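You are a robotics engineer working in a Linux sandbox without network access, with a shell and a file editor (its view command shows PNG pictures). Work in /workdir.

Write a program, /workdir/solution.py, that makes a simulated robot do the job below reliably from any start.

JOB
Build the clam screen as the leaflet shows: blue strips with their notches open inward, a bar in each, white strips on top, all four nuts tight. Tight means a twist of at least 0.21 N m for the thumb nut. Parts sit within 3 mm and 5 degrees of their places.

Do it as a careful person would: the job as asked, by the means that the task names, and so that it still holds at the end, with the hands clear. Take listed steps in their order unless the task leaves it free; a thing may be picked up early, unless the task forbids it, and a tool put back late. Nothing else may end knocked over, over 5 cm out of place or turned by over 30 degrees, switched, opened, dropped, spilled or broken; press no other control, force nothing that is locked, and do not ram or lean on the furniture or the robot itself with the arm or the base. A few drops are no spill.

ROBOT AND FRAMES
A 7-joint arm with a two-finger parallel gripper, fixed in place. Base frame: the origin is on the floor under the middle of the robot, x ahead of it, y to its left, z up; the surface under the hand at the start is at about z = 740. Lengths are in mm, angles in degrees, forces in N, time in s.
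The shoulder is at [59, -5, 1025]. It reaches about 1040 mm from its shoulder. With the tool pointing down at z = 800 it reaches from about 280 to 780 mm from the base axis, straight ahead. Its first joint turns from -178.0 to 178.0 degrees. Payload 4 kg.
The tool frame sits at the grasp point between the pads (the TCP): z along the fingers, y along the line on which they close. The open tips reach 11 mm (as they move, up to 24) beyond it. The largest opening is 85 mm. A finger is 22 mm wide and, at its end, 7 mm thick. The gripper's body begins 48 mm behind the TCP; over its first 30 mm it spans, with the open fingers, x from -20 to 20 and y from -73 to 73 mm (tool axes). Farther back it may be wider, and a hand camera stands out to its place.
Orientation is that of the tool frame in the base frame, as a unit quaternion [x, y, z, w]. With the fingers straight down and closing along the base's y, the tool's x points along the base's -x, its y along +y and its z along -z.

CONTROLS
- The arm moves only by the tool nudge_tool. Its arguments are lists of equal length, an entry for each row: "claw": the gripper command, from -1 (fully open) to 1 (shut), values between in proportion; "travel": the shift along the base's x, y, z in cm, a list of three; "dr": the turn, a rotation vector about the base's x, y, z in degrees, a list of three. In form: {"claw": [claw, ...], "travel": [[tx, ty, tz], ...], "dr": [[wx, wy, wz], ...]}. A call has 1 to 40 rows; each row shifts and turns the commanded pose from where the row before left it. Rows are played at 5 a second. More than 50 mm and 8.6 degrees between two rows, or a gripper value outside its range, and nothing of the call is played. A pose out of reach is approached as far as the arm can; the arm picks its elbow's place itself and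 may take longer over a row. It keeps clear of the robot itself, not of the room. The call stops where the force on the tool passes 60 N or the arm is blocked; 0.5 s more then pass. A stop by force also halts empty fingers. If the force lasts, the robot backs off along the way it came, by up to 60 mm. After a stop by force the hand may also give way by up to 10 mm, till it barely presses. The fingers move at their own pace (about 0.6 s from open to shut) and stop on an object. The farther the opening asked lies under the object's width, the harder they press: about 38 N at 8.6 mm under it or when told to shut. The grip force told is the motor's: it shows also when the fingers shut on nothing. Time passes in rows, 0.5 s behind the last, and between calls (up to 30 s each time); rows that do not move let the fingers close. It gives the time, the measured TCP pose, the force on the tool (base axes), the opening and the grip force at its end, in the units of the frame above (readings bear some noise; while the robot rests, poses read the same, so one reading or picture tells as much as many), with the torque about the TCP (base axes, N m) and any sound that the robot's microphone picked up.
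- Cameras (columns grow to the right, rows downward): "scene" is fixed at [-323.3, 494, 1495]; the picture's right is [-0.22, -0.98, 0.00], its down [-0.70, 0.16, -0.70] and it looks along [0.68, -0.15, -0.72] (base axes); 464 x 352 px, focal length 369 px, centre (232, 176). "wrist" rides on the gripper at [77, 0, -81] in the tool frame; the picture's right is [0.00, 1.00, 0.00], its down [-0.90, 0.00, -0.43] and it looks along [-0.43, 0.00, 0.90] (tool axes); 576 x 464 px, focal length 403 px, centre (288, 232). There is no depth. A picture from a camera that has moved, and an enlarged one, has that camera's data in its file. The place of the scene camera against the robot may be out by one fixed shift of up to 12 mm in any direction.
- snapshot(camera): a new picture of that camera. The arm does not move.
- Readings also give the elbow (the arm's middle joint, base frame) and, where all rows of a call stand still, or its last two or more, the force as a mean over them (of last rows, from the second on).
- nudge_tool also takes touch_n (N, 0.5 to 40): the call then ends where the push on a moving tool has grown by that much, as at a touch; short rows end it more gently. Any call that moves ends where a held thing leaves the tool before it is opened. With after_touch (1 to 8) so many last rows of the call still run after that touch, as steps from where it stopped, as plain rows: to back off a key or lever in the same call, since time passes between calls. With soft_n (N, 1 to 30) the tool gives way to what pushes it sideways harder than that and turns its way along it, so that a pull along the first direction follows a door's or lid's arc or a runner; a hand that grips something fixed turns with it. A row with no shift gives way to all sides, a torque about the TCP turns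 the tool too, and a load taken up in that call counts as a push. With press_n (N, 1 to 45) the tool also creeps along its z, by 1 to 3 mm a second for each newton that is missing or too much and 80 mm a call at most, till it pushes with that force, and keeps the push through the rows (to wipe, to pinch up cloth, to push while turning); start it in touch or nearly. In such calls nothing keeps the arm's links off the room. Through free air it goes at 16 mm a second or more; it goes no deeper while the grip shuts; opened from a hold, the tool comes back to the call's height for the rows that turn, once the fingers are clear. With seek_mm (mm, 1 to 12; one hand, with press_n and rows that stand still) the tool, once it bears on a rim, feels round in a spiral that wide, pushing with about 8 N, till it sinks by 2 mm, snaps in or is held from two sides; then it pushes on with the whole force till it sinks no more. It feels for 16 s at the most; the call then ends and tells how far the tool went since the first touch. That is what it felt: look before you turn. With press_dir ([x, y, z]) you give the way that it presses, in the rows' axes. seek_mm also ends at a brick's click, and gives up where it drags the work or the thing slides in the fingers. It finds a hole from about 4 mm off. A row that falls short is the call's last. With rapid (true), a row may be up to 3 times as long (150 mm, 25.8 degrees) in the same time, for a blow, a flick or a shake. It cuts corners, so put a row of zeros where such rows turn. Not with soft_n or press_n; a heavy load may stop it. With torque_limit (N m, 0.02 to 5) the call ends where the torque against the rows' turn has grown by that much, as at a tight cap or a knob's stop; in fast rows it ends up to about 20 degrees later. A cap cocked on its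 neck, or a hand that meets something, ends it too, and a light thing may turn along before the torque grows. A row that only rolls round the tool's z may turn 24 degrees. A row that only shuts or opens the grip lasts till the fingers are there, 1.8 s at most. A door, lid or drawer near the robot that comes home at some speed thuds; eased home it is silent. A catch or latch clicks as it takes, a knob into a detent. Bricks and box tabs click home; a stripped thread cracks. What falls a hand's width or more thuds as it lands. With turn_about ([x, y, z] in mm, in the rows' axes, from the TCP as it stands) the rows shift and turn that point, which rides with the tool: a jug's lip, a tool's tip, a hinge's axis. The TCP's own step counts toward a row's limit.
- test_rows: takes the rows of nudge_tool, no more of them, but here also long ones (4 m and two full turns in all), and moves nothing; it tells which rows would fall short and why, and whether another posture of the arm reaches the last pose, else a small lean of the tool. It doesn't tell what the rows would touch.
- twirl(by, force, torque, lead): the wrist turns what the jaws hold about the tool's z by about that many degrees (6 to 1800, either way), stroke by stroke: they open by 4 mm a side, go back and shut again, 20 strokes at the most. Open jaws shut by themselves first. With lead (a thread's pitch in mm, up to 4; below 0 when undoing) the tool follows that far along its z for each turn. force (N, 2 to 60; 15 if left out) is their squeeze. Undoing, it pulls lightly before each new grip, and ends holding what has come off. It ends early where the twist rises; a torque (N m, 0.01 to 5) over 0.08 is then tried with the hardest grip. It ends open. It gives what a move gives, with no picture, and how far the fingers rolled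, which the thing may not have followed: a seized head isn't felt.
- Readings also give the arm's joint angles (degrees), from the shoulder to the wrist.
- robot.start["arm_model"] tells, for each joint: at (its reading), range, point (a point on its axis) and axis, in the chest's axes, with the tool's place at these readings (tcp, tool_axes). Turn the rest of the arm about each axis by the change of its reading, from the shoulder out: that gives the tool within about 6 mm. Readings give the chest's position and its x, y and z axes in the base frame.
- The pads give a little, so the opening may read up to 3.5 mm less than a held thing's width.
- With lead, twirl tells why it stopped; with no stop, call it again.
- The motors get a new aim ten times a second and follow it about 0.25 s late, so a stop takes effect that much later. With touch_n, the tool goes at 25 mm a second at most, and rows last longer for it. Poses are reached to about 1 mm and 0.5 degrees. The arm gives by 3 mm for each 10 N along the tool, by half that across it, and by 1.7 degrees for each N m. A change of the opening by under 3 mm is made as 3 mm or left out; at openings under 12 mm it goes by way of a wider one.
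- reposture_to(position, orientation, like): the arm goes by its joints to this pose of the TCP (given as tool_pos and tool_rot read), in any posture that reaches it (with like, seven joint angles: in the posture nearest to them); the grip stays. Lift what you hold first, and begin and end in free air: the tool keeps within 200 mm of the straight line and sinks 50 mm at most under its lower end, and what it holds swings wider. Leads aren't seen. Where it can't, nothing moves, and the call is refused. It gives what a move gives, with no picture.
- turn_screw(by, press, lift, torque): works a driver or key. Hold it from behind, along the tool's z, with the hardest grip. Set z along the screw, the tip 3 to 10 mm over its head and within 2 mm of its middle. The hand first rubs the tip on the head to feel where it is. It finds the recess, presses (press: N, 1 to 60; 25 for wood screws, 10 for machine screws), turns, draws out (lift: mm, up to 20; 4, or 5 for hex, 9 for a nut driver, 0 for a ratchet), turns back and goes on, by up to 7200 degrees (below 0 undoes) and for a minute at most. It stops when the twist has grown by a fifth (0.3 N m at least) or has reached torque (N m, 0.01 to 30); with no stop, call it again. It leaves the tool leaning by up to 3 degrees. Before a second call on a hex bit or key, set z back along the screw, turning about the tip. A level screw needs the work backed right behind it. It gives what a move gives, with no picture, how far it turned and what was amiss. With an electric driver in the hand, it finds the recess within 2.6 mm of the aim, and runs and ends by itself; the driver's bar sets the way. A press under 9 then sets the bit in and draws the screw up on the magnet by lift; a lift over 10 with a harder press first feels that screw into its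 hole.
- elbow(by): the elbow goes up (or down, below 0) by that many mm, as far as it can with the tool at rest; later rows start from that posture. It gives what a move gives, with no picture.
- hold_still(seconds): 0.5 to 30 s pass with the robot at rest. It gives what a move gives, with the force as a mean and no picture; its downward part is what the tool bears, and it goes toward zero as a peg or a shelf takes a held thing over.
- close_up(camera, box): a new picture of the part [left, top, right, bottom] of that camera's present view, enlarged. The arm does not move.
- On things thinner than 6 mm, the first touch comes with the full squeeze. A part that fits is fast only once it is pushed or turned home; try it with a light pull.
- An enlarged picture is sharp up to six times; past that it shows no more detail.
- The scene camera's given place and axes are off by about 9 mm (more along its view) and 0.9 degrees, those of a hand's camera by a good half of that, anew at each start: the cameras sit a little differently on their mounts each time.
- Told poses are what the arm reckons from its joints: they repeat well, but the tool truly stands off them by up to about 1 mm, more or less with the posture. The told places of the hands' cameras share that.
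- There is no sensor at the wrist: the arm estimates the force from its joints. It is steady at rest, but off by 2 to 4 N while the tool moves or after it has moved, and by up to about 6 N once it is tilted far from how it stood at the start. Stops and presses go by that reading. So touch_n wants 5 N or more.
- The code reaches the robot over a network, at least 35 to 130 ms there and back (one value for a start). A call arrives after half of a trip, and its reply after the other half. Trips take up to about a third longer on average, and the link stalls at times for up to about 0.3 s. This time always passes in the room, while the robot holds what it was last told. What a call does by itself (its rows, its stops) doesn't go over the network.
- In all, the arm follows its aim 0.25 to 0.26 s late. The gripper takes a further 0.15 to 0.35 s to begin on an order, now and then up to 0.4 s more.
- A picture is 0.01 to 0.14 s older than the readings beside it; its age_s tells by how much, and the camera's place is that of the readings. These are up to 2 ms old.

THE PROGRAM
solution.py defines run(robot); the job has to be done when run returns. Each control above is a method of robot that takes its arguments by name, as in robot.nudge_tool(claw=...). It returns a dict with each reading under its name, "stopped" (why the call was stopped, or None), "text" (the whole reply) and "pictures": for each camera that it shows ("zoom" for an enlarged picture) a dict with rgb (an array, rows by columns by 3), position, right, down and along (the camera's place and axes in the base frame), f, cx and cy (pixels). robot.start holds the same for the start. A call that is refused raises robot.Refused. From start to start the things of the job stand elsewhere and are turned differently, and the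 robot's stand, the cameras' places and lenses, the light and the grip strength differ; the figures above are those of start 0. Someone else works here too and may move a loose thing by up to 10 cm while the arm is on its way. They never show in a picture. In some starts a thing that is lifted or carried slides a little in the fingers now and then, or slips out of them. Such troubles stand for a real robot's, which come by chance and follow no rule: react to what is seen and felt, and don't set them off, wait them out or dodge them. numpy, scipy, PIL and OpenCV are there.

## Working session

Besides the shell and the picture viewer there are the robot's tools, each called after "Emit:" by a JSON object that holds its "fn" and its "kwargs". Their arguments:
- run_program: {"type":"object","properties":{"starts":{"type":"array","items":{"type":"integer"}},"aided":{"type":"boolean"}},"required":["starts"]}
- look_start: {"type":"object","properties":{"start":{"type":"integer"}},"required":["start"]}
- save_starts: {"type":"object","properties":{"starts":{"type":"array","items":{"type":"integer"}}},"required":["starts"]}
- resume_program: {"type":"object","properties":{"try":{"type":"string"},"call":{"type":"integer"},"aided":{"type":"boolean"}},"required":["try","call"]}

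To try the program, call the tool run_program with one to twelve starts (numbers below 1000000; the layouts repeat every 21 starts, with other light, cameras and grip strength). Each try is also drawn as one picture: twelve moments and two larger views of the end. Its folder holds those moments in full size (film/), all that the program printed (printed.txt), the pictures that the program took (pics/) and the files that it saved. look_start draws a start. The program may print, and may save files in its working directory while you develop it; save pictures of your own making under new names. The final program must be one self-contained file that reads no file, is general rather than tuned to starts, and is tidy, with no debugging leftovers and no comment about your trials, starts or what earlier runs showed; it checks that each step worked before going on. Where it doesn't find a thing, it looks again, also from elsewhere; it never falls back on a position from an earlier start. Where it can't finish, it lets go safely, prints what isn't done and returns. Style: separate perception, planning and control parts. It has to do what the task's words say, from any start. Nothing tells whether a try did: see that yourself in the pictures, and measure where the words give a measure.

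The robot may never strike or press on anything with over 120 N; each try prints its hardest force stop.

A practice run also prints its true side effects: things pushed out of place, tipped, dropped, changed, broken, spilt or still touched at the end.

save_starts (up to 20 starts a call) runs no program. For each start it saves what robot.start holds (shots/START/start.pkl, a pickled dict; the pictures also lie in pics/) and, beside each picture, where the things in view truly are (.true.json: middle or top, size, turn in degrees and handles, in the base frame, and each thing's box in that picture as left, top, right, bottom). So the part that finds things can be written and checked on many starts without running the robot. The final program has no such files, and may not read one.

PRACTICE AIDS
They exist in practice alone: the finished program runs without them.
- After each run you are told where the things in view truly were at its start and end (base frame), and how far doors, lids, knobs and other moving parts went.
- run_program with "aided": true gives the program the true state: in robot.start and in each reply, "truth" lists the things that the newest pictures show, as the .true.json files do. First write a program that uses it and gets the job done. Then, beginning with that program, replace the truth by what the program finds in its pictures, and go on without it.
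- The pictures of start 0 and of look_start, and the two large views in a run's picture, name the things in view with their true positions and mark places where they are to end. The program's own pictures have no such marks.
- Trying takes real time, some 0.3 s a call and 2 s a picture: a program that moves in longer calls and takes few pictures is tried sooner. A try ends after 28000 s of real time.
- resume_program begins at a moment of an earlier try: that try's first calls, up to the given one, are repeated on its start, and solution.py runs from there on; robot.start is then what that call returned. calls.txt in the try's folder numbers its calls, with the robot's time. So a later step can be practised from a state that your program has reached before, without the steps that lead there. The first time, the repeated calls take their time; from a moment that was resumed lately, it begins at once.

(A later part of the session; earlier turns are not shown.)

Emit:
{"fn": "run_program", "kwargs": {"starts": [0], "aided": true}}

```text
start 0: the program ran to its end; ended at 21 s after 23 calls; force stops 0; side effects: none; picture: runs/002_start0/film.png
truly, at the start (base frame, mm): screen frame middle [434.0, 371.0, 769.0], turned -48.0 degrees; steel bar middle [112.0, 705.0, 750.0], turned -34.0 degrees; steel bar middle [135.0, 685.0, 750.0], turned -34.0 degrees; steel bar middle [161.0, 669.0, 750.0], turned -34.0 degrees; steel bar middle [187.0, 656.0, 750.0], turned -34.0 degrees; steel bar middle [213.0, 639.0, 750.0], turned -34.0 degrees; steel bar middle [236.0, 620.0, 750.0], turned -34.0 degrees; steel bar middle [259.0, 601.0, 750.0], turned -34.0 degrees; steel bar middle [285.0, 585.0, 750.0], turned -34.0 degrees; notched strip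 middle [618.0, 240.0, 748.0], turned 43.0 degrees; clamp strip middle [831.0, 216.0, 745.0], turned -130.0 degrees; notched strip middle [660.0, 154.0, 748.0], turned 51.0 degrees; clamp strip middle [760.0, -23.0, 745.0], turned 24.0 degrees; thumb nut middle [297.0, 253.0, 748.0], turned -73.0 degrees; thumb nut middle [352.0, 211.0, 748.0], turned 87.0 degrees; thumb nut middle [147.0, 496.0, 748.0], turned -32.0 degrees
truly, at the end (base frame, mm): screen frame middle [434.0, 371.0, 769.0], turned -48.0 degrees; steel bar middle [112.0, 705.0, 750.0], turned -34.0 degrees; steel bar middle [135.0, 685.0, 750.0], turned -34.0 degrees; steel bar middle [161.0, 669.0, 750.0], turned -34.0 degrees; steel bar middle [187.0, 656.0, 750.0], turned -34.0 degrees; steel bar middle [213.0, 639.0, 750.0], turned -34.0 degrees; steel bar middle [236.0, 620.0, 750.0], turned -34.0 degrees; steel bar middle [259.0, 601.0, 750.0], turned -34.0 degrees; steel bar middle [285.0, 585.0, 750.0], turned -34.0 degrees; notched strip middle [618.0, 240.0, 748.0], turned 43.0 degrees; clamp strip middle [831.0, 216.0, 745.0], turned -130.0 degrees; notched strip middle [660.0, 154.0, 748.0], turned 51.0 degrees; clamp strip middle [760.0, -23.0, 745.0], turned 24.0 degrees; thumb nut middle [297.0, 253.0, 748.0], turned -73.0 degrees; thumb nut middle [352.0, 211.0, 748.0], turned 87.0 degrees; thumb nut middle [147.0, 496.0, 748.0], turned -32.0 degrees
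el bar', 'centre': [236.0, 620.0, 750.0], 'size': [10.0, 183.0, 10.0], 'yaw': -34.0, 'tilt': 0, 'foot_top_z': [745.0, 755.0]}, {'name': 'steel bar', 'centre': [259.0, 601.0, 750.0], 'size': [10.0, 183.0, 10.0], 'yaw': -34.0, 'tilt': 0, 'foot_top_z': [745.0, 755.0]}, {'name': 'steel bar', 'centre': [285.0, 585.0, 750.0], 'size': [10.0, 183.0, 10.0], 'yaw': -34.0, 'tilt': 0, 'foot_top_z': [745.0, 755.0]}, {'name': 'notched strip', 'centre': [618.0, 240.0, 748.0], 'size': [316.0, 22.0, 15.0], 'yaw': 43.0, 'tilt': 0, 'foot_top_z': [740.0, 755.0]}, {'name': 'clamp strip', 'centre': [831.0, 216.0, 745.0], 'size': [316.0, 22.0, 10.0], 'yaw': -130.0, 'tilt': 0, 'foot_top_z': [740.0, 750.0]}, {'name': 'notched strip', 'centre': [660.0, 154.0, 748.0], 'size': [316.0, 22.0, 15.0], 'yaw': 51.0, 'tilt': 0, 'foot_top_z': [740.0, 755.0]}, {'name': 'clamp strip', 'centre': [760.0, -23.0, 745.0], 'size': [316.0, 22.0, 10.0], 'yaw': 24.0, 'tilt': 0, 'foot_top_z': [740.0, 750.0]}, {'name': 'thumb nut', 'centre': [297.0, 253.0, 748.0], 'size': [28.0, 28.0, 17.0], 'yaw': -73.0, 'tilt': 0, 'foot_top_z': [740.0, 757.0]}, {'name': 'thumb nut', 'centre': [352.0, 211.0, 748.0], 'size': [28.0, 28.0, 17.0], 'yaw': 87.0, 'tilt': 0, 'foot_top_z': [740.0, 757.0]}, {'name': 'thumb nut', 'centre': [147.0, 496.0, 748.0], 'size': [28.0, 28.0, 17.0], 'yaw': -32.0, 'tilt': 0, 'foot_top_z': [740.0, 757.0]}]
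go [ 420  350 1050] -> [ 419.8  348.7 1050.7] None [-1.8, 20.2, -62.5, 98.3, 31.3, 50.4, 151.1] [-0.3, 2.1, 0.0] []
go [ 430  370 1000] -> [429.6 370.4 999. ] None [18.2, 41.2, -53.7, 71.1, 32.0, 83.0, 153.5] [0.2, 1.4, 0.9] []
go [400 330 950] -> [400.5 330.9 951. ] None [12.0, 38.2, -54.7, 87.5, 32.0, 71.1, 150.3] [0.0, 1.9, 1.6] []
go [400 330 900] -> [400.2 329.6 899.7] None [12.9, 41.5, -52.2, 92.4, 35.4, 64.1, 147.5] [0.2, 0.6, 0.9] []
go [200 600 950] -> [201.6 599.6 950. ] None [59.9, 53.5, -46.4, 52.1, 35.5, 85.7, 126.9] [-0.7, 4.1, 0.9] []
go [200 600 920] -> [198.  600.3 920.4] None [59.6, 54.8, -45.8, 55.6, 36.1, 81.6, 125.5] [-1.3, 1.9, 1.7] []
go [600 200 950] -> [600.3 199.2 949.5] None [-4.1, 52.4, -58.7, 63.6, 42.4, 84.4, 175.6] [-0.5, 3.6, 0.3] []
go [600 200 900] -> [599.7 200.  900. ] None [-4.4, 55.0, -56.9, 68.6, 44.4, 78.1, 173.3] [-1.0, 2.2, 0.9] []
go [300 230 950] -> [301.  230.9 950. ] None [-9.9, 26.3, -72.6, 112.9, 28.4, 61.9, 146.6] [-1.1, 2.3, 1.8] []
go [300 230 830] -> [299.9 230.1 830.4] None [4.2, 36.9, -55.7, 123.6, 45.7, 43.5, 131.5] [-0.9, 1.7, 0.7] []
```

```bash
cd /workdir; ls runs/002_start0 runs/002_start0/*/; cut -c1-400 runs/002_start0/printed.txt | head -60; cat runs/002_start0/calls.txt
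```

```text
runs/002_start0:
calls.txt
film
film.png
pics
printed.txt
solution.py

runs/002_start0/film/:
00_0s.png
01_0s.png
02_5s.png
03_5s.png
04_5s.png
05_11s.png
06_11s.png
07_17s.png
08_17s.png
09_17s.png
10_21s.png
11_21s.png

runs/002_start0/pics/:
000_scene.json
000_scene.png
000_wrist.json
000_wrist.png
001_zoom.json
001_zoom.png
003_wrist.json
003_wrist.png
004_zoom.json
004_zoom.png
006_wrist.json
006_wrist.png
007_zoom.json
007_zoom.png
008_zoom.json
008_zoom.png
009_zoom.json
009_zoom.png
010_zoom.json
010_zoom.png
015_wrist.json
015_wrist.png
019_wrist.json
019_wrist.png
023_wrist.json
023_wrist.png
026_wrist.json
026_wrist.png
['Refused', 'start']
2.07 times; it has an f, cx and cy of its own dict_keys(['stopped', 'text', '2.07 times; it has an f, cx and cy of its own', 'truth', 'pictures']) dict_keys(['zoom'])
go [ 430  370 1050] -> [ 430.   370.6 1049.5] None [19.5, 39.4, -54.6, 64.0, 31.2, 90.6, 155.3] [-0.4, 2.5, 0.4] []
time: 2.0
tool_pos: [430.0, 370.6, 1049.5]
tool_rot: [-0.358, 0.934, 0.0, -0.001]
wrist_force: [-0.4, 2.5, 0.4]
wrist_torque: [-0.27, 0.02, 0.12]
width: 85.2
grasp_force: 0.1
joint angles: [19.5, 39.4, -54.6, 64.0, 31.2, 90.6, 155.3]
elbow: [310.9, 80.0, 1353.0]
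joints allow a turn about the tool's z of: [360.0, -30.0]
chest position: [0.1, -0.0, 1024.7]
chest axes: [[1.0, 0.0001, 0.0], [-0.0001, 1.0, 0.0], [0.0, 0.0, 1.0]]
dict_keys(['stopped', 'text', 'time', 'tool_pos', 'tool_rot', 'wrist_force', 'wrist_torque', 'width', 'grasp_force', 'joint angles', 'elbow', "joints allow a turn about the tool's z of", 'chest position', 'chest axes', 'truth', 'pictures']) 0.9308769702911377
taken 1.404761791229248
[{'name': 'screen frame', 'centre': [434.0, 371.0, 769.0], 'size': [332.0, 200.0, 58.0], 'yaw': -48.0, 'tilt': 0, 'foot_top_z': [740.0, 797.0]}, {'name': 'steel bar', 'centre': [112.0, 705.0, 750.0], 'size': [10.0, 183.0, 10.0], 'yaw': -34.0, 'tilt': 0, 'foot_top_z': [745.0, 755.0]}, {'name': 'steel bar', 'centre': [135.0, 685.0, 750.0], 'size': [10.0, 183.0, 10.0], 'yaw': -34.0, 'tilt': 0, 'foot_
go [ 420  350 1050] -> [ 419.8  348.7 1050.7] None [-1.8, 20.2, -62.5, 98.3, 31.3, 50.4, 151.1] [-0.3, 2.1, 0.0] []
go [ 430  370 1000] -> [429.6 370.4 999. ] None [18.2, 41.2, -53.7, 71.1, 32.0, 83.0, 153.5] [0.2, 1.4, 0.9] []
go [400 330 950] -> [400.5 330.9 951. ] None [12.0, 38.2, -54.7, 87.5, 32.0, 71.1, 150.3] [0.0, 1.9, 1.6] []
go [400 330 900] -> [400.2 329.6 899.7] None [12.9, 41.5, -52.2, 92.4, 35.4, 64.1, 147.5] [0.2, 0.6, 0.9] []
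go [200 600 950] -> [201.6 599.6 950. ] None [59.9, 53.5, -46.4, 52.1, 35.5, 85.7, 126.9] [-0.7, 4.1, 0.9] []
go [200 600 920] -> [198.  600.3 920.4] None [59.6, 54.8, -45.8, 55.6, 36.1, 81.6, 125.5] [-1.3, 1.9, 1.7] []
go [600 200 950] -> [600.3 199.2 949.5] None [-4.1, 52.4, -58.7, 63.6, 42.4, 84.4, 175.6] [-0.5, 3.6, 0.3] []
go [600 200 900] -> [599.7 200.  900. ] None [-4.4, 55.0, -56.9, 68.6, 44.4, 78.1, 173.3] [-1.0, 2.2, 0.9] []
go [300 230 950] -> [301.  230.9 950. ] None [-9.9, 26.3, -72.6, 112.9, 28.4, 61.9, 146.6] [-1.1, 2.3, 1.8] []
go [300 230 830] -> [299.9 230.1 830.4] None [4.2, 36.9, -55.7, 123.6, 45.7, 43.5, 131.5] [-0.9, 1.7, 0.7] []
1 0.1 s close_up
2 2.0 s nudge_tool
3 2.1 s snapshot
4 2.2 s close_up
5 3.6 s nudge_tool
6 3.6 s snapshot
7 3.7 s close_up
8 3.8 s close_up
9 3.9 s close_up
10 3.9 s close_up
11 5.5 s nudge_tool
12 7.2 s nudge_tool
13 8.3 s nudge_tool
14 8.4 s snapshot
15 11.3 s nudge_tool
16 12.8 s nudge_tool
17 12.9 s snapshot
18 16.1 s nudge_tool
19 17.1 s nudge_tool
20 17.1 s snapshot
21 19.9 s nudge_tool
22 21.1 s nudge_tool
23 21.1 s snapshot
```

View /workdir/runs/002_start0/film.png

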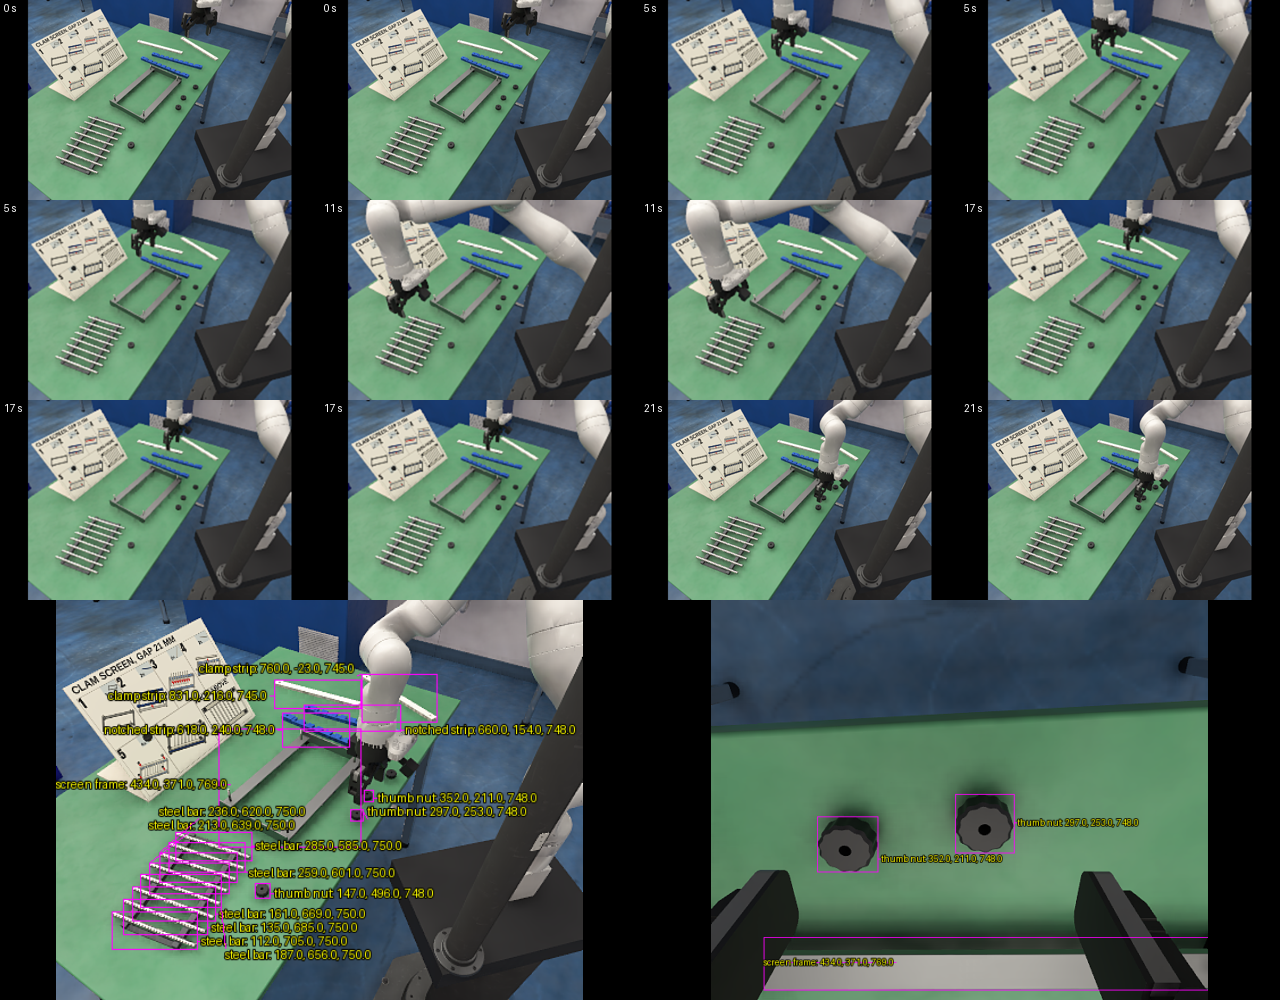

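```bash
cd /workdir; cat > dev/mont.py <<'EOF'
import sys
from PIL import Image, ImageDraw
out=sys.argv[1]; cols=int(sys.argv[2]); fs=sys.argv[3:]
ims=[Image.open(f).convert('RGB') for f in fs]
w=max(i.width for i in ims); h=max(i.height for i in ims)
rows=(len(ims)+cols-1)//cols
W=Image.new('RGB',(w*cols,h*rows))
for k,i in enumerate(ims):
    W.paste(i,(w*(k%cols),h*(k//cols))); ImageDraw.Draw(W).text((w*(k%cols)+3,h*(k//cols)+3),fs[k].split('/')[-1],fill=(255,255,0))
W.save(out); print(W.size,[i.size for i in ims][:12])
EOF
cd runs/002_start0/pics; python3 ../../../dev/mont.py /tmp/m.png 3 001_zoom.png 003_wrist.png 004_zoom.png 006_wrist.png 007_zoom.png 008_zoom.png 009_zoom.png 010_zoom.png 015_wrist.png;  python3 ../../../dev/mont.py /tmp/m2.png 3 019_wrist.png 023_wrist.png 026_wrist.png
```

```text
(1728, 1392) [(464, 352), (576, 464), (576, 464), (576, 464), (576, 464), (576, 464), (576, 464), (576, 464), (576, 464)]
(1728, 464) [(576, 464), (576, 464), (576, 464)]
```

View /tmp/m.png

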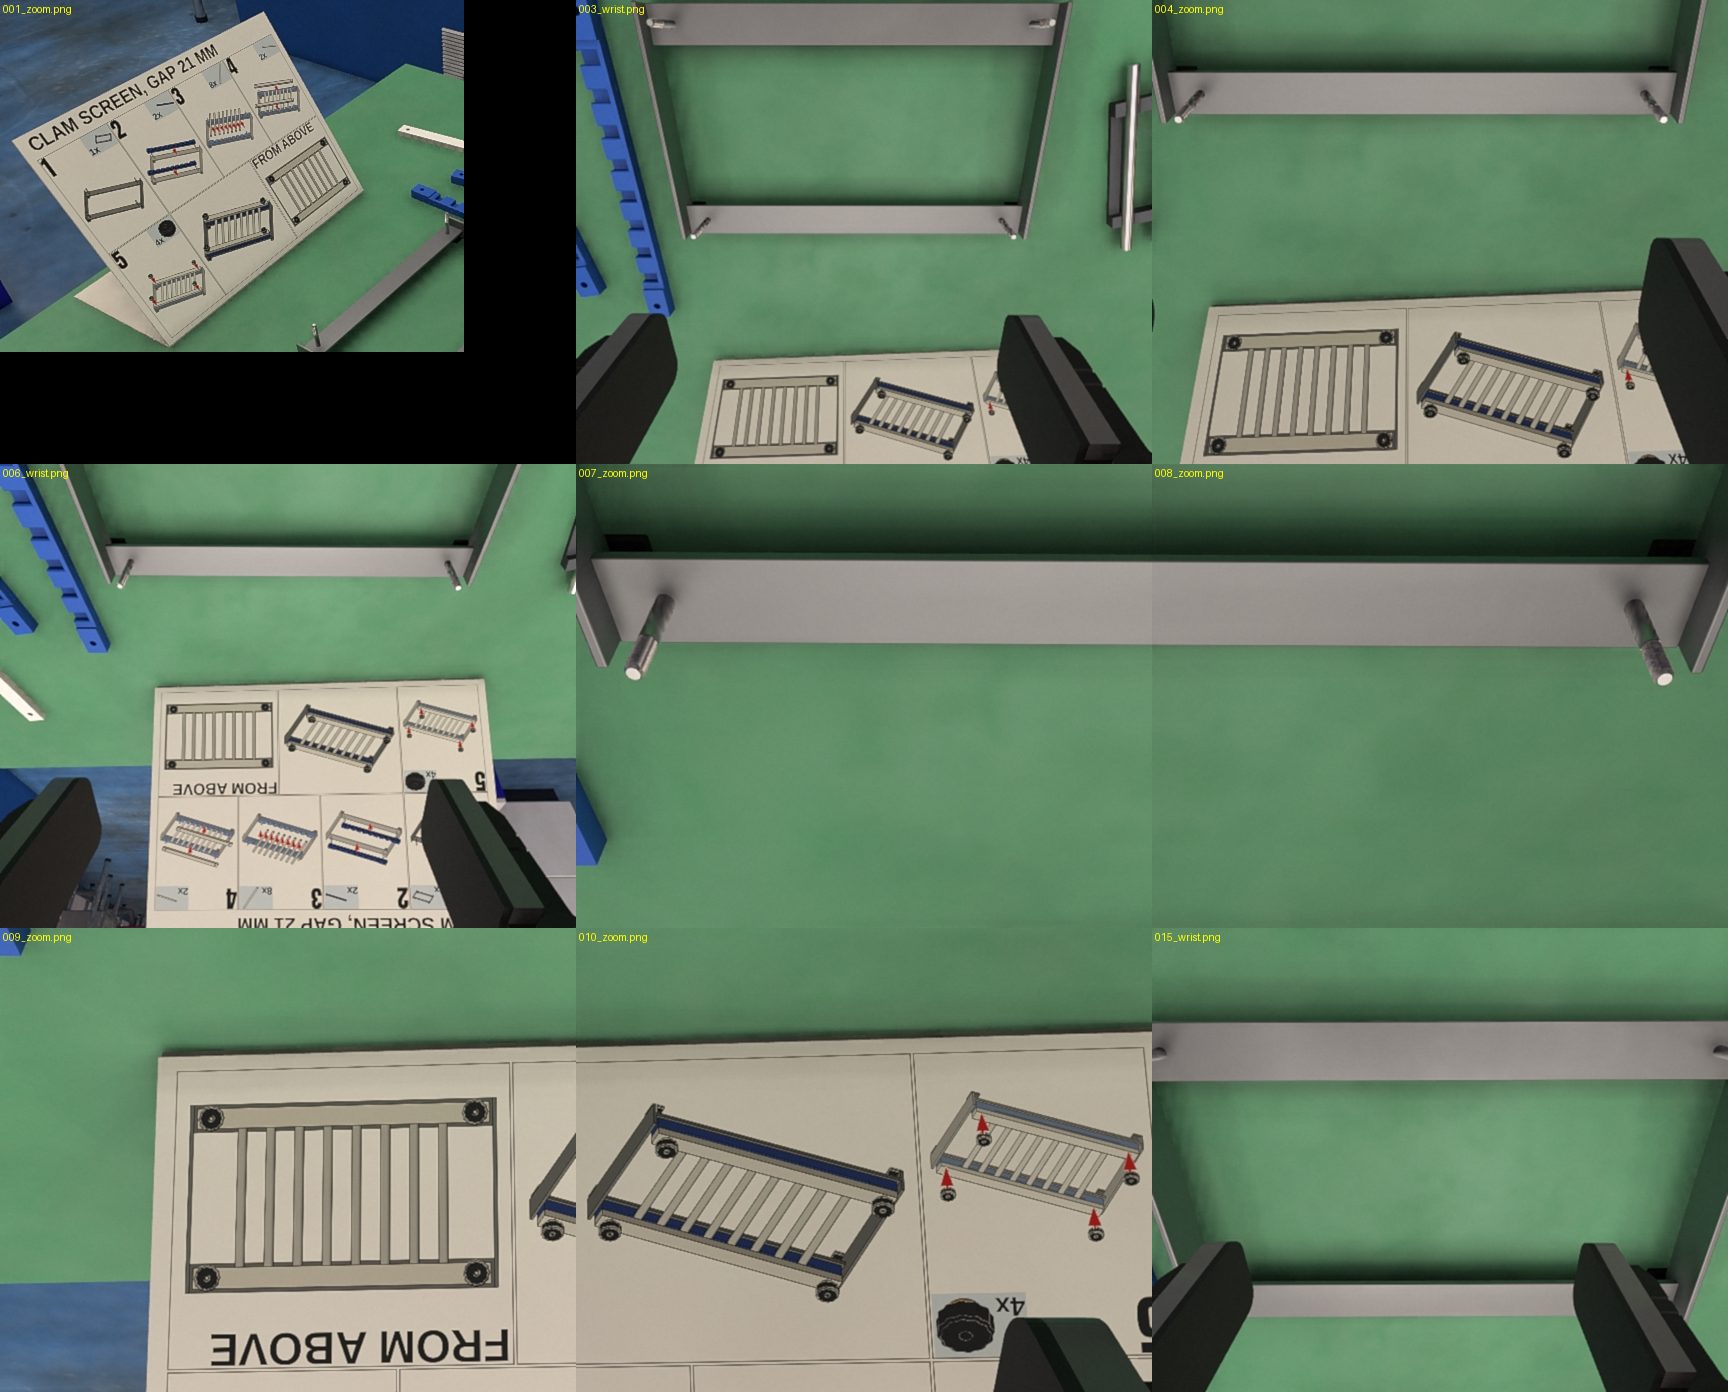

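View /tmp/m2.png

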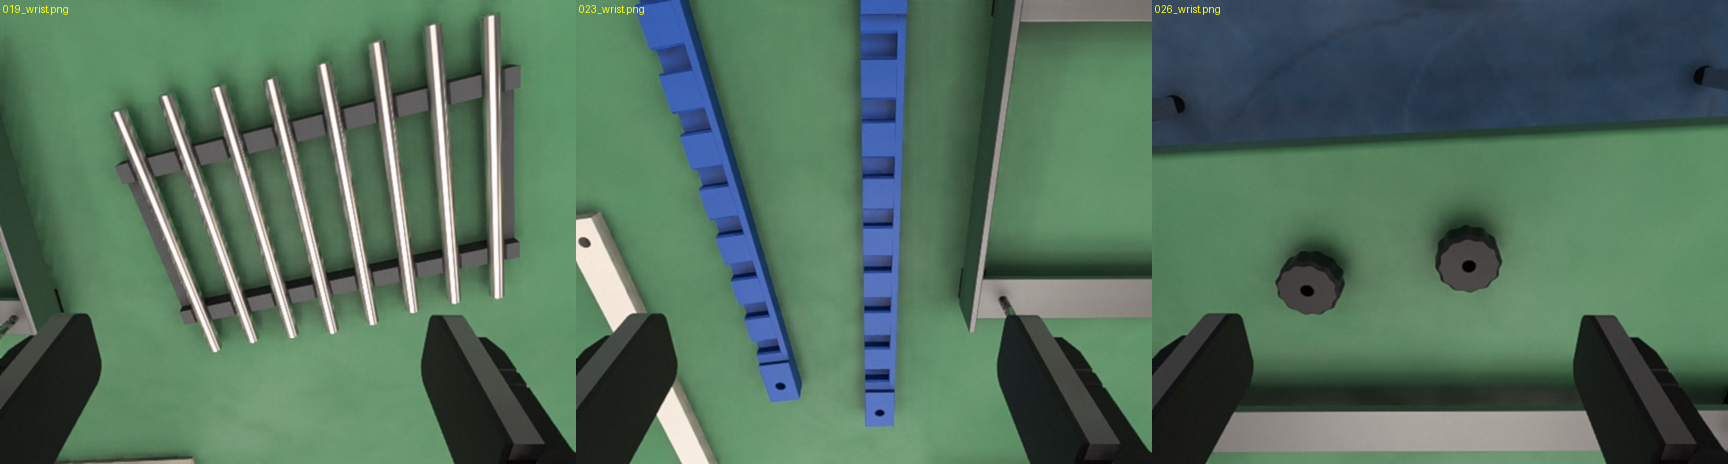

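Emit:
{"fn": "save_starts", "kwargs": {"starts": [21,22,27,42,48,1006,2027]}}

```text
shots/21: start.pkl, pics/000_scene.true.json, pics/000_wrist.true.json
shots/22: start.pkl, pics/000_scene.true.json, pics/000_wrist.true.json
shots/27: start.pkl, pics/000_scene.true.json, pics/000_wrist.true.json
shots/42: start.pkl, pics/000_scene.true.json, pics/000_wrist.true.json
shots/48: start.pkl, pics/000_scene.true.json, pics/000_wrist.true.json
shots/1006: start.pkl, pics/000_scene.true.json, pics/000_wrist.true.json
shots/2027: start.pkl, pics/000_scene.true.json, pics/000_wrist.true.json
```

```bash
cd /workdir; python3 -c "
import pickle, json, numpy as np
for i in list(range(20))+[21,22,27,42,48,1006,2027]:
    t=json.load(open(f'shots/{i}/pics/000_scene.true.json'))
    s=pickle.load(open(f'shots/{i}/start.pkl','rb'))
    sh=np.array(s['chest position'])+np.array(s['chest axes']).T@np.array(s['arm_model']['point'][0])
    r=lambda c: np.hypot(c[0]-sh[0],c[1]-sh[1])
    F=t['things'][0]; a=np.radians(F['yaw']); u=np.array([np.cos(a),np.sin(a)]); v=np.array([-u[1],u[0]])
    st=[int(r(np.array(F['centre'][:2])+i*145*u+j*85*v)) for i in(-1,1) for j in (-1,1)]
    g=lambda n:[int(r(x['centre'])) for x in t['things'] if x['name']==n]
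    print(i,i%21,sh.round(0),s['chest position'],F['centre'],'studs',st,'bars',min(g('steel bar')),max(g('steel bar')),'blue',g('notched strip'),'white',g('clamp strip'),'nut',g('thumb nut'), s['joint angles'])
"

```

```text
0 0 [ 60.   0. 896.] [0.1, -0.0, 1024.7] [434.0, 371.0, 769.0] studs [472, 634, 456, 622] bars 626 706 blue [607, 619] white [800, 700] nut [346, 360, 503] [-15.3, 22.1, -50.2, 90.4, 17.4, 75.6, 142.9]
1 1 [ 60.   0. 896.] [-0.1, 0.1, 1024.8] [507.0, 374.0, 769.0] studs [521, 685, 515, 681] bars 595 757 blue [567, 641] white [674, 779] nut [476, 380, 415] [86.0, 7.8, -1.6, 88.9, 0.3, 83.4, 92.4]
2 2 [ 60.   0. 896.] [-0.0, -0.0, 1024.7] [381.0, 407.0, 769.0] studs [473, 632, 440, 607] bars 589 642 blue [494, 545] white [615, 703] nut [285, 338, 314] [82.2, 14.4, -3.5, 80.7, 0.9, 85.0, 94.4]
3 3 [ 60.   0. 896.] [0.1, 0.2, 1024.8] [367.0, 364.0, 769.0] studs [442, 596, 391, 559] bars 591 676 blue [559, 536] white [671, 627] nut [455, 298, 350] [-41.8, 25.2, -80.0, 91.8, 25.0, 84.1, 140.1]
4 4 [ 60.   0. 896.] [-0.0, 0.0, 1024.8] [452.0, 437.0, 769.0] studs [531, 694, 513, 680] bars 640 792 blue [633, 632] white [663, 710] nut [421, 489, 425] [64.0, 15.9, 3.2, 79.6, -0.9, 84.5, 119.2]
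5 5 [ 60.  -0. 897.] [-0.1, -0.2, 1024.9] [421.0, 483.0, 769.0] studs [535, 701, 540, 704] bars 698 735 blue [536, 522] white [562, 602] nut [390, 358, 436] [84.8, 15.5, -1.7, 85.0, 0.6, 79.5, 93.5]
6 6 [ 60.   0. 897.] [0.1, 0.1, 1024.9] [613.0, 460.0, 769.0] studs [678, 837, 624, 794] bars 651 680 blue [717, 818] white [845, 853] nut [530, 563, 528] [82.9, 20.4, 0.0, 86.6, 0.1, 72.8, 97.1]
7 7 [ 60.   0. 897.] [-0.1, 0.0, 1025.0] [450.0, 149.0, 769.0] studs [415, 554, 312, 482] bars 618 750 blue [402, 411] white [407, 613] nut [520, 225, 477] [38.8, 18.1, -3.3, 79.1, 0.9, 82.8, 137.9]
8 8 [ 60.   0. 896.] [0.1, 0.0, 1024.7] [403.0, 526.0, 769.0] studs [622, 766, 507, 676] bars 584 772 blue [515, 516] white [550, 732] nut [431, 459, 440] [41.1, 16.5, -4.1, 93.0, 1.2, 70.5, 134.6]
9 9 [ 60.   0. 896.] [-0.1, 0.0, 1024.7] [439.0, 386.0, 769.0] studs [685, 696, 396, 414] bars 606 685 blue [611, 597] white [611, 706] nut [492, 449, 431] [-36.5, 27.0, -60.0, 80.5, 23.3, 85.7, 157.6]
10 10 [ 60.  -0. 896.] [0.0, -0.1, 1024.7] [388.0, 371.0, 769.0] studs [451, 609, 419, 586] bars 635 682 blue [480, 468] white [521, 665] nut [362, 449, 354] [72.6, 19.6, -2.1, 88.2, 0.7, 72.2, 105.1]
11 11 [ 60.   0. 896.] [-0.1, -0.0, 1024.7] [412.0, 419.0, 769.0] studs [487, 650, 481, 646] bars 659 766 blue [581, 543] white [620, 678] nut [566, 416, 381] [70.2, 18.6, -1.5, 86.5, 0.5, 74.9, 108.3]
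12 12 [ 60.  -0. 897.] [0.0, -0.1, 1024.9] [426.0, 282.0, 769.0] studs [369, 538, 440, 589] bars 441 631 blue [621, 722] white [628, 653] nut [300, 456, 286] [-22.3, 14.3, -56.9, 91.5, 12.1, 80.6, 144.3]
13 13 [ 60.  -0. 896.] [-0.0, -0.0, 1024.7] [523.0, 55.0, 769.0] studs [427, 583, 388, 555] bars 581 682 blue [399, 560] white [477, 668] nut [327, 376, 442] [-22.0, 23.7, -65.3, 82.5, 21.4, 87.3, 137.7]
14 14 [ 60.   0. 896.] [-0.3, 0.0, 1024.7] [298.0, 434.0, 769.0] studs [482, 627, 390, 560] bars 616 732 blue [488, 490] white [558, 717] nut [573, 441, 350] [79.5, 18.3, -0.9, 84.3, 0.3, 77.3, 99.5]
15 15 [ 60.  -0. 896.] [-0.3, -0.1, 1024.7] [452.0, 359.0, 769.0] studs [465, 630, 474, 636] bars 675 783 blue [593, 584] white [589, 692] nut [399, 493, 389] [84.1, 18.5, 4.9, 78.4, -1.6, 83.1, 100.7]
16 16 [ 60.  -0. 896.] [0.0, -0.1, 1024.8] [380.0, 414.0, 769.0] studs [479, 638, 443, 611] bars 593 738 blue [471, 512] white [594, 592] nut [384, 349, 442] [57.0, 23.4, 8.0, 78.8, -3.2, 78.0, 131.1]
17 17 [ 60.  -0. 896.] [-0.1, -0.1, 1024.8] [540.0, 457.0, 769.0] studs [559, 729, 634, 788] bars 684 740 blue [631, 672] white [708, 747] nut [544, 461, 548] [-20.6, 23.5, -61.7, 87.6, 20.8, 81.3, 137.7]
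18 18 [ 60.   0. 897.] [-0.1, 0.1, 1024.9] [492.0, 95.0, 769.0] studs [433, 576, 340, 509] bars 629 786 blue [429, 524] white [593, 709] nut [523, 294, 297] [50.5, 16.2, -2.0, 89.0, 0.6, 74.8, 127.5]
19 19 [ 60.  -0. 896.] [-0.1, -0.1, 1024.8] [374.0, 489.0, 769.0] studs [742, 713, 471, 424] bars 677 765 blue [532, 565] white [589, 709] nut [533, 339, 416] [95.1, 23.4, -3.4, 85.7, 1.4, 70.8, 81.3]
21 0 [ 60.   0. 896.] [-0.2, -0.0, 1024.8] [434.0, 371.0, 769.0] studs [473, 634, 457, 622] bars 626 706 blue [607, 619] white [800, 700] nut [346, 360, 503] [65.0, 12.3, -0.5, 93.6, 0.1, 74.2, 114.6]
22 1 [ 60.   0. 896.] [0.1, -0.0, 1024.8] [507.0, 374.0, 769.0] studs [521, 685, 515, 681] bars 595 757 blue [567, 642] white [674, 778] nut [476, 380, 416] [56.8, 30.9, 100.6, 90.3, -30.5, 95.1, -137.4]
27 6 [ 60.   0. 897.] [-0.2, 0.1, 1024.9] [613.0, 460.0, 769.0] studs [678, 837, 624, 794] bars 652 680 blue [718, 819] white [846, 853] nut [530, 563, 529] [-21.5, 35.5, -54.9, 78.6, 28.8, 80.4, 147.1]
42 0 [ 60.  -0. 896.] [-0.1, -0.1, 1024.7] [434.0, 371.0, 769.0] studs [473, 634, 457, 622] bars 626 706 blue [607, 619] white [800, 700] nut [346, 360, 503] [48.8, 15.7, -2.3, 87.6, 0.6, 76.7, 128.8]
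48 6 [ 60.   0. 896.] [0.0, 0.1, 1024.8] [614.0, 460.0, 769.0] studs [679, 838, 625, 795] bars 651 680 blue [718, 818] white [845, 853] nut [529, 563, 528] [39.8, 24.2, -7.9, 83.8, 3.3, 72.3, 132.1]
1006 19 [ 60.  -0. 897.] [-0.2, -0.2, 1025.0] [374.0, 489.0, 769.0] studs [743, 714, 471, 424] bars 677 766 blue [532, 565] white [589, 709] nut [533, 339, 417] [67.2, 21.5, -1.4, 89.5, 0.6, 69.0, 111.3]
2027 11 [ 60.   0. 896.] [0.1, 0.0, 1024.8] [412.0, 419.0, 769.0] studs [487, 650, 481, 646] bars 659 766 blue [580, 543] white [620, 678] nut [566, 416, 380] [-36.9, 26.1, -61.4, 87.4, 23.1, 80.3, 154.0]
```

```bash
cd /workdir; cat > dev/base.py <<'EOF'
import numpy as np, time, pickle
from scipy.spatial.transform import Rotation as Rot
from PIL import Image
np.set_printoptions(suppress=True, linewidth=200)
def down(yaw,tilt=0):
    """tool pointing down, camera side (tool x) toward heading yaw; tilt>0: fingers point toward +x"""
    c,s=np.cos(np.radians(yaw)),np.sin(np.radians(yaw))
    return np.array([[c,s,0],[s,-c,0],[0,0,-1.]])@Rot.from_euler('y',tilt,degrees=True).as_matrix()
class A:
    def __init__(s,robot):
        s.r=robot; s.last=robot.start; s.claw=-1; s.log=[]
        s.upd(s.last); s.sync()
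    def sync(s): s.cp=s.p.copy(); s.cR=s.R.copy()
    def upd(s,o):
        s.last=o
        s.p=np.array(o['tool_pos'],float); s.R=Rot.from_quat(o['tool_rot']).as_matrix()
        return o
    def show(s,tag=''):
        o=s.last
        print(tag,'t',o['time'],'cmd',np.round(s.cp,1),'err',np.round(s.p-s.cp,1),np.round(Rot.from_matrix(s.R@s.cR.T).as_rotvec(degrees=True),2),o['stopped'],o['joint angles'],o['wrist_force'],o['wrist_torque'],o['width'])
    def go(s,p,R=None,step=45,rest=0,tag='go',**kw):
        R=s.cR if R is None else R
        d=np.array(p,float)-s.cp; w=Rot.from_matrix(R@s.cR.T).as_rotvec(degrees=True)
        n=int(max(1,np.ceil(np.linalg.norm(d)/step),np.ceil(np.linalg.norm(w)/8)))
        o=s.r.nudge_tool(claw=[s.claw]*(n+rest),travel=[list(d/n/10)]*n+[[0,0,0]]*rest,dr=[list(w/n)]*n+[[0,0,0]]*rest,**kw)
        s.cp=np.array(p,float); s.cR=R
        s.upd(o); s.show(tag)
        if o['stopped']: print(o['text']); s.sync()
        return o
    def repo(s,p,R,like=None):
        kw={} if like is None else dict(like=list(like))
        o=s.upd(s.r.reposture_to(position=list(map(float,p)),orientation=list(Rot.from_matrix(R).as_quat()),**kw)); s.cp=np.array(p,float); s.cR=R; s.show('repo'); return o
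    def hold(s,t=0.5):
        s.upd(s.r.hold_still(seconds=t)); s.show('hold')
    def grip(s,w):
        s.claw=float(np.clip(1-2*w/85,-1,1))
        o=s.upd(s.r.nudge_tool(claw=[s.claw],travel=[[0,0,0]],dr=[[0,0,0]]))
        print('grip',w,o['width'],o['grasp_force']); return o
    def snap(s,tag,box=None):
        o=s.r.snapshot(camera='wrist') if box is None else s.r.close_up(camera='wrist',box=box)
        p=list(o['pictures'].values())[0]
        s.log.append(dict(tag=tag,pic=p,p=s.p,R=s.R,cp=s.cp,cR=s.cR,q=s.last['joint angles'],w=s.last['width'])); return p
    def save(s,name): pickle.dump(s.log,open(name,'wb'))
EOF
cat dev/base.py > solution.py; cat >> solution.py <<'EOF'
def run(robot):
    a=A(robot)
    t=time.time()
    a.repo([400,330,1000],down(44),[44,30,0,90,0,60,0]); print(a.last['text'])
    a.hold(); a.hold()
    a.go([400,330,900]); a.hold(); a.hold()
    for d in ([.3,0,0],[.3,0,0],[.3,0,0],[-.3,0,0],[-.3,0,0],[-.3,0,0],[0,.3,0],[0,.3,0],[0,-.3,0],[0,-.3,0],[0,0,.3],[0,0,.3],[0,0,-.3],[0,0,-.3],[3,0,0],[-3,0,0],[0,3,0],[0,-3,0],[0,0,3],[0,0,-3]):
        a.go(a.cp+d,tag=str(d))
    a.hold()
    for y in (44.1,44.2,44.3,44.2,44.1,44,46,44):
        a.go(a.cp,down(y),tag='yaw %s'%y); p=a.snap('fine'); print(p['position'],p['right'],np.degrees(np.arctan2(p['right'][1],p['right'][0]))+90)
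    print('real',time.time()-t)
    c=np.array([434,371,0.])
    for y in (44,89,134,179,134,44,-1,-46,-91,-46):
        a.go(c+[0,0,1020],down(y),rest=2); a.snap('spin')
    for y,tl,z in ((44,25,1000),(134,25,1000),(-46,25,1000),(44,0,900),(44,25,1150)):
        a.go(c+[0,0,z],down(y,tl),rest=2); a.snap('tilt')
    # studs
    u=np.array([np.cos(np.radians(-48)),np.sin(np.radians(-48)),0]); v=np.array([-u[1],u[0],0])
    for i,j,y in ((1,-1,-48),(1,-1,42),(1,1,-48),(-1,-1,132),(-1,-1,42)):
        a.go(np.r_[a.cp[:2],900]); a.go(c+145*i*u+85*j*v+[0,0,900],down(y)); a.go(c+145*i*u+85*j*v+[0,0,835],rest=2); a.snap('stud'); a.snap('studzoom',[216,160,360,276])
    a.go(np.r_[a.cp[:2],900])
    a.go([297,253,900],down(42)); a.go([297,253,800],rest=2); a.snap('nut'); a.snap('nutzoom',[192,120,384,275])
    a.go([297,253,900]); a.go([250,300,850],down(132,-25),rest=2);  a.snap('nut')
    a.go([250,300,900],down(43,0))
    s=np.array([np.cos(np.radians(43)),np.sin(np.radians(43)),0])
    for k in (-80,0,80):
        a.go(np.array([618,240,900])+k*s); a.go(np.array([618,240,820])+k*s,rest=2); a.snap('blue')
    a.go(np.array([618,240,900])+k*s); a.go([618,240,900],down(-47),rest=2); a.snap('blue')
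    a.go([618,240,900],down(133),rest=2); a.snap('blue')
    a.save('log_geo.pkl')
    print('real',time.time()-t)
EOF
```

```text
(no output)
```

Emit:
{"fn": "run_program", "kwargs": {"starts": [0]}}

```text
start 0: the program ran to its end; ended at 133 s after 121 calls; force stops 1, the hardest at 78 N; side effects: none; picture: runs/004_start0/film.png
truly, at the start (base frame, mm): screen frame middle [434.0, 371.0, 769.0], turned -48.0 degrees; steel bar middle [112.0, 705.0, 750.0], turned -34.0 degrees; steel bar middle [135.0, 685.0, 750.0], turned -34.0 degrees; steel bar middle [161.0, 669.0, 750.0], turned -34.0 degrees; steel bar middle [187.0, 656.0, 750.0], turned -34.0 degrees; steel bar middle [213.0, 639.0, 750.0], turned -34.0 degrees; steel bar middle [236.0, 620.0, 750.0], turned -34.0 degrees; steel bar middle [259.0, 601.0, 750.0], turned -34.0 degrees; steel bar middle [285.0, 585.0, 750.0], turned -34.0 degrees; notched strip middle [618.0, 240.0, 748.0], turned 43.0 degrees; clamp strip middle [831.0, 216.0, 745.0], turned -130.0 degrees; notched strip middle [660.0, 154.0, 748.0], turned 51.0 degrees; clamp strip middle [760.0, -23.0, 745.0], turned 24.0 degrees; thumb nut middle [297.0, 253.0, 748.0], turned -73.0 degrees; thumb nut middle [352.0, 211.0, 748.0], turned 87.0 degrees; thumb nut middle [147.0, 496.0, 748.0], turned -32.0 degrees
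truly, at the end (base frame, mm): screen frame middle [421.0, 384.0, 769.0], turned -52.0 degrees; steel bar middle [112.0, 705.0, 750.0], turned -34.0 degrees; steel bar middle [135.0, 685.0, 750.0], turned -34.0 degrees; steel bar middle [161.0, 669.0, 750.0], turned -34.0 degrees; steel bar middle [187.0, 656.0, 750.0], turned -34.0 degrees; steel bar middle [213.0, 639.0, 750.0], turned -34.0 degrees; steel bar middle [236.0, 620.0, 750.0], turned -34.0 degrees; steel bar middle [259.0, 601.0, 750.0], turned -34.0 degrees; steel bar middle [285.0, 585.0, 750.0], turned -34.0 degrees; notched strip middle [618.0, 240.0, 748.0], turned 43.0 degrees; clamp strip middle [831.0, 216.0, 745.0], turned -130.0 degrees; notched strip middle [660.0, 154.0, 748.0], turned 51.0 degrees; clamp strip middle [760.0, -23.0, 745.0], turned 24.0 degrees; thumb nut middle [297.0, 253.0, 748.0], turned -73.0 degrees; thumb nut middle [352.0, 211.0, 748.0], turned 87.0 degrees; thumb nut middle [147.0, 496.0, 748.0], turned -32.0 degrees
.56, 0.11, 0.08]
width: 85.7
grasp_force: 1.6
joint angles: [-28.4, 61.8, -37.7, 102.4, -24.4, 24.0, 113.7]
elbow: [381.0, -181.0, 1227.0]
joints allow a turn about the tool's z of: [330.0, -140.0]
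chest position: [0.0, -0.1, 1024.8]
chest axes: [[1.0, 0.0, 0.0001], [0.0, 1.0, 0.0001], [-0.0001, -0.0001, 1.0]]
stops so far: 1, the hardest at 78 N
stopped in row 4: the force on the tool passed its limit at 78 N (the readings are from after the stop); the commanded pose is now the measured one
go t 106.2 cmd [297. 253. 900.] err [-0.3 -0.6  1. ] [-0.34 -0.68 -0.45] None [-39.0, 38.6, -74.8, 145.2, -37.8, -3.9, 98.0] [-1.1, 1.5, -0.2] [-0.42, -0.18, -0.06] 85.2
go t 109.6 cmd [250. 300. 850.] err [-0.3 -0.2  1.6] [ 0.41 -0.19  0.15] None [71.3, 31.6, -5.8, 111.6, 29.0, 55.1, 34.9] [-1.2, 0.8, 1.0] [-0.13, -0.01, 0.09] 85.2
go t 112.6 cmd [250. 300. 900.] err [-0.3 -0.3  2.2] [-0.24 -0.34 -0.08] None [62.4, 17.2, 5.8, 115.9, -1.8, 46.9, -12.7] [0.2, 1.3, 1.4] [-0.2, 0.26, -0.06] 85.2
go t 115.6 cmd [559.5 185.4 900. ] err [-0.8  0.2  2.1] [-0.34 -0.38  0.07] None [26.2, 37.2, 9.6, 81.3, -6.1, 61.8, 27.5] [-0.1, 0.8, -0.6] [-0.26, 0.07, 0.07] 85.2
go t 117.7 cmd [559.5 185.4 820. ] err [-0.8  0.9  2.8] [-0.34 -0.38  0.07] None [25.5, 43.2, 8.3, 86.4, -6.8, 50.7, 28.0] [-0.2, 1.5, -0.3] [-0.25, 0.09, -0.01] 85.2
go t 118.9 cmd [618. 240. 900.] err [-0.4  0.5  2.3] [-0.38 -0.27  0.07] None [27.5, 47.1, 8.8, 61.6, -6.2, 71.6, 23.6] [-0.4, 1.3, -1.4] [-0.17, 0.03, 0.01] 85.2
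go t 120.3 cmd [618. 240. 820.] err [-0.6 -0.2  2.3] [-0.34 -0.38  0.07] None [27.8, 51.9, 9.2, 67.4, -7.7, 61.1, 24.8] [0.7, 1.6, 1.1] [-0.21, 0.06, 0.14] 85.2
go t 121.7 cmd [676.5 294.6 900. ] err [-0.2  0.2  2.2] [-0.34 -0.38  0.07] None [28.0, 61.1, 9.5, 32.0, -7.8, 87.2, 20.1] [0.4, 1.7, -0.9] [-0.26, 0.28, 0.16] 85.2
go t 123.1 cmd [676.5 294.6 820. ] err [-0.6  0.5  2.1] [-0.34 -0.38  0.07] None [28.4, 63.8, 8.8, 40.9, -7.7, 75.6, 20.6] [-0.9, 1.8, 0.6] [-0.24, -0.08, 0.02] 85.2
go t 124.3 cmd [676.5 294.6 900. ] err [-0.8  0.1  2.3] [-0.34 -0.38  0.07] None [27.9, 60.8, 8.7, 32.5, -7.2, 86.8, 19.9] [-0.2, 1.6, 0.5] [-0.15, 0.14, 0.13] 85.2
go t 127.7 cmd [618. 240. 900.] err [-0.3  0.7  2.4] [-0.12  0.3   0.08] None [35.3, 48.9, 27.1, 61.2, -20.8, 74.6, -57.6] [-0.2, 3.4, 3.1] [-0.49, 0.07, 0.0] 85.2
go t 133.3 cmd [618. 240. 900.] err [-0.6  0.7  2.8] [ 0.54 -0.48  0.33] None [16.5, 47.7, -14.6, 61.8, 11.2, 71.1, 103.3] [0.4, 2.9, 1.6] [-0.47, 0.08, -0.1] 85.2
real 109.17665600776672
```

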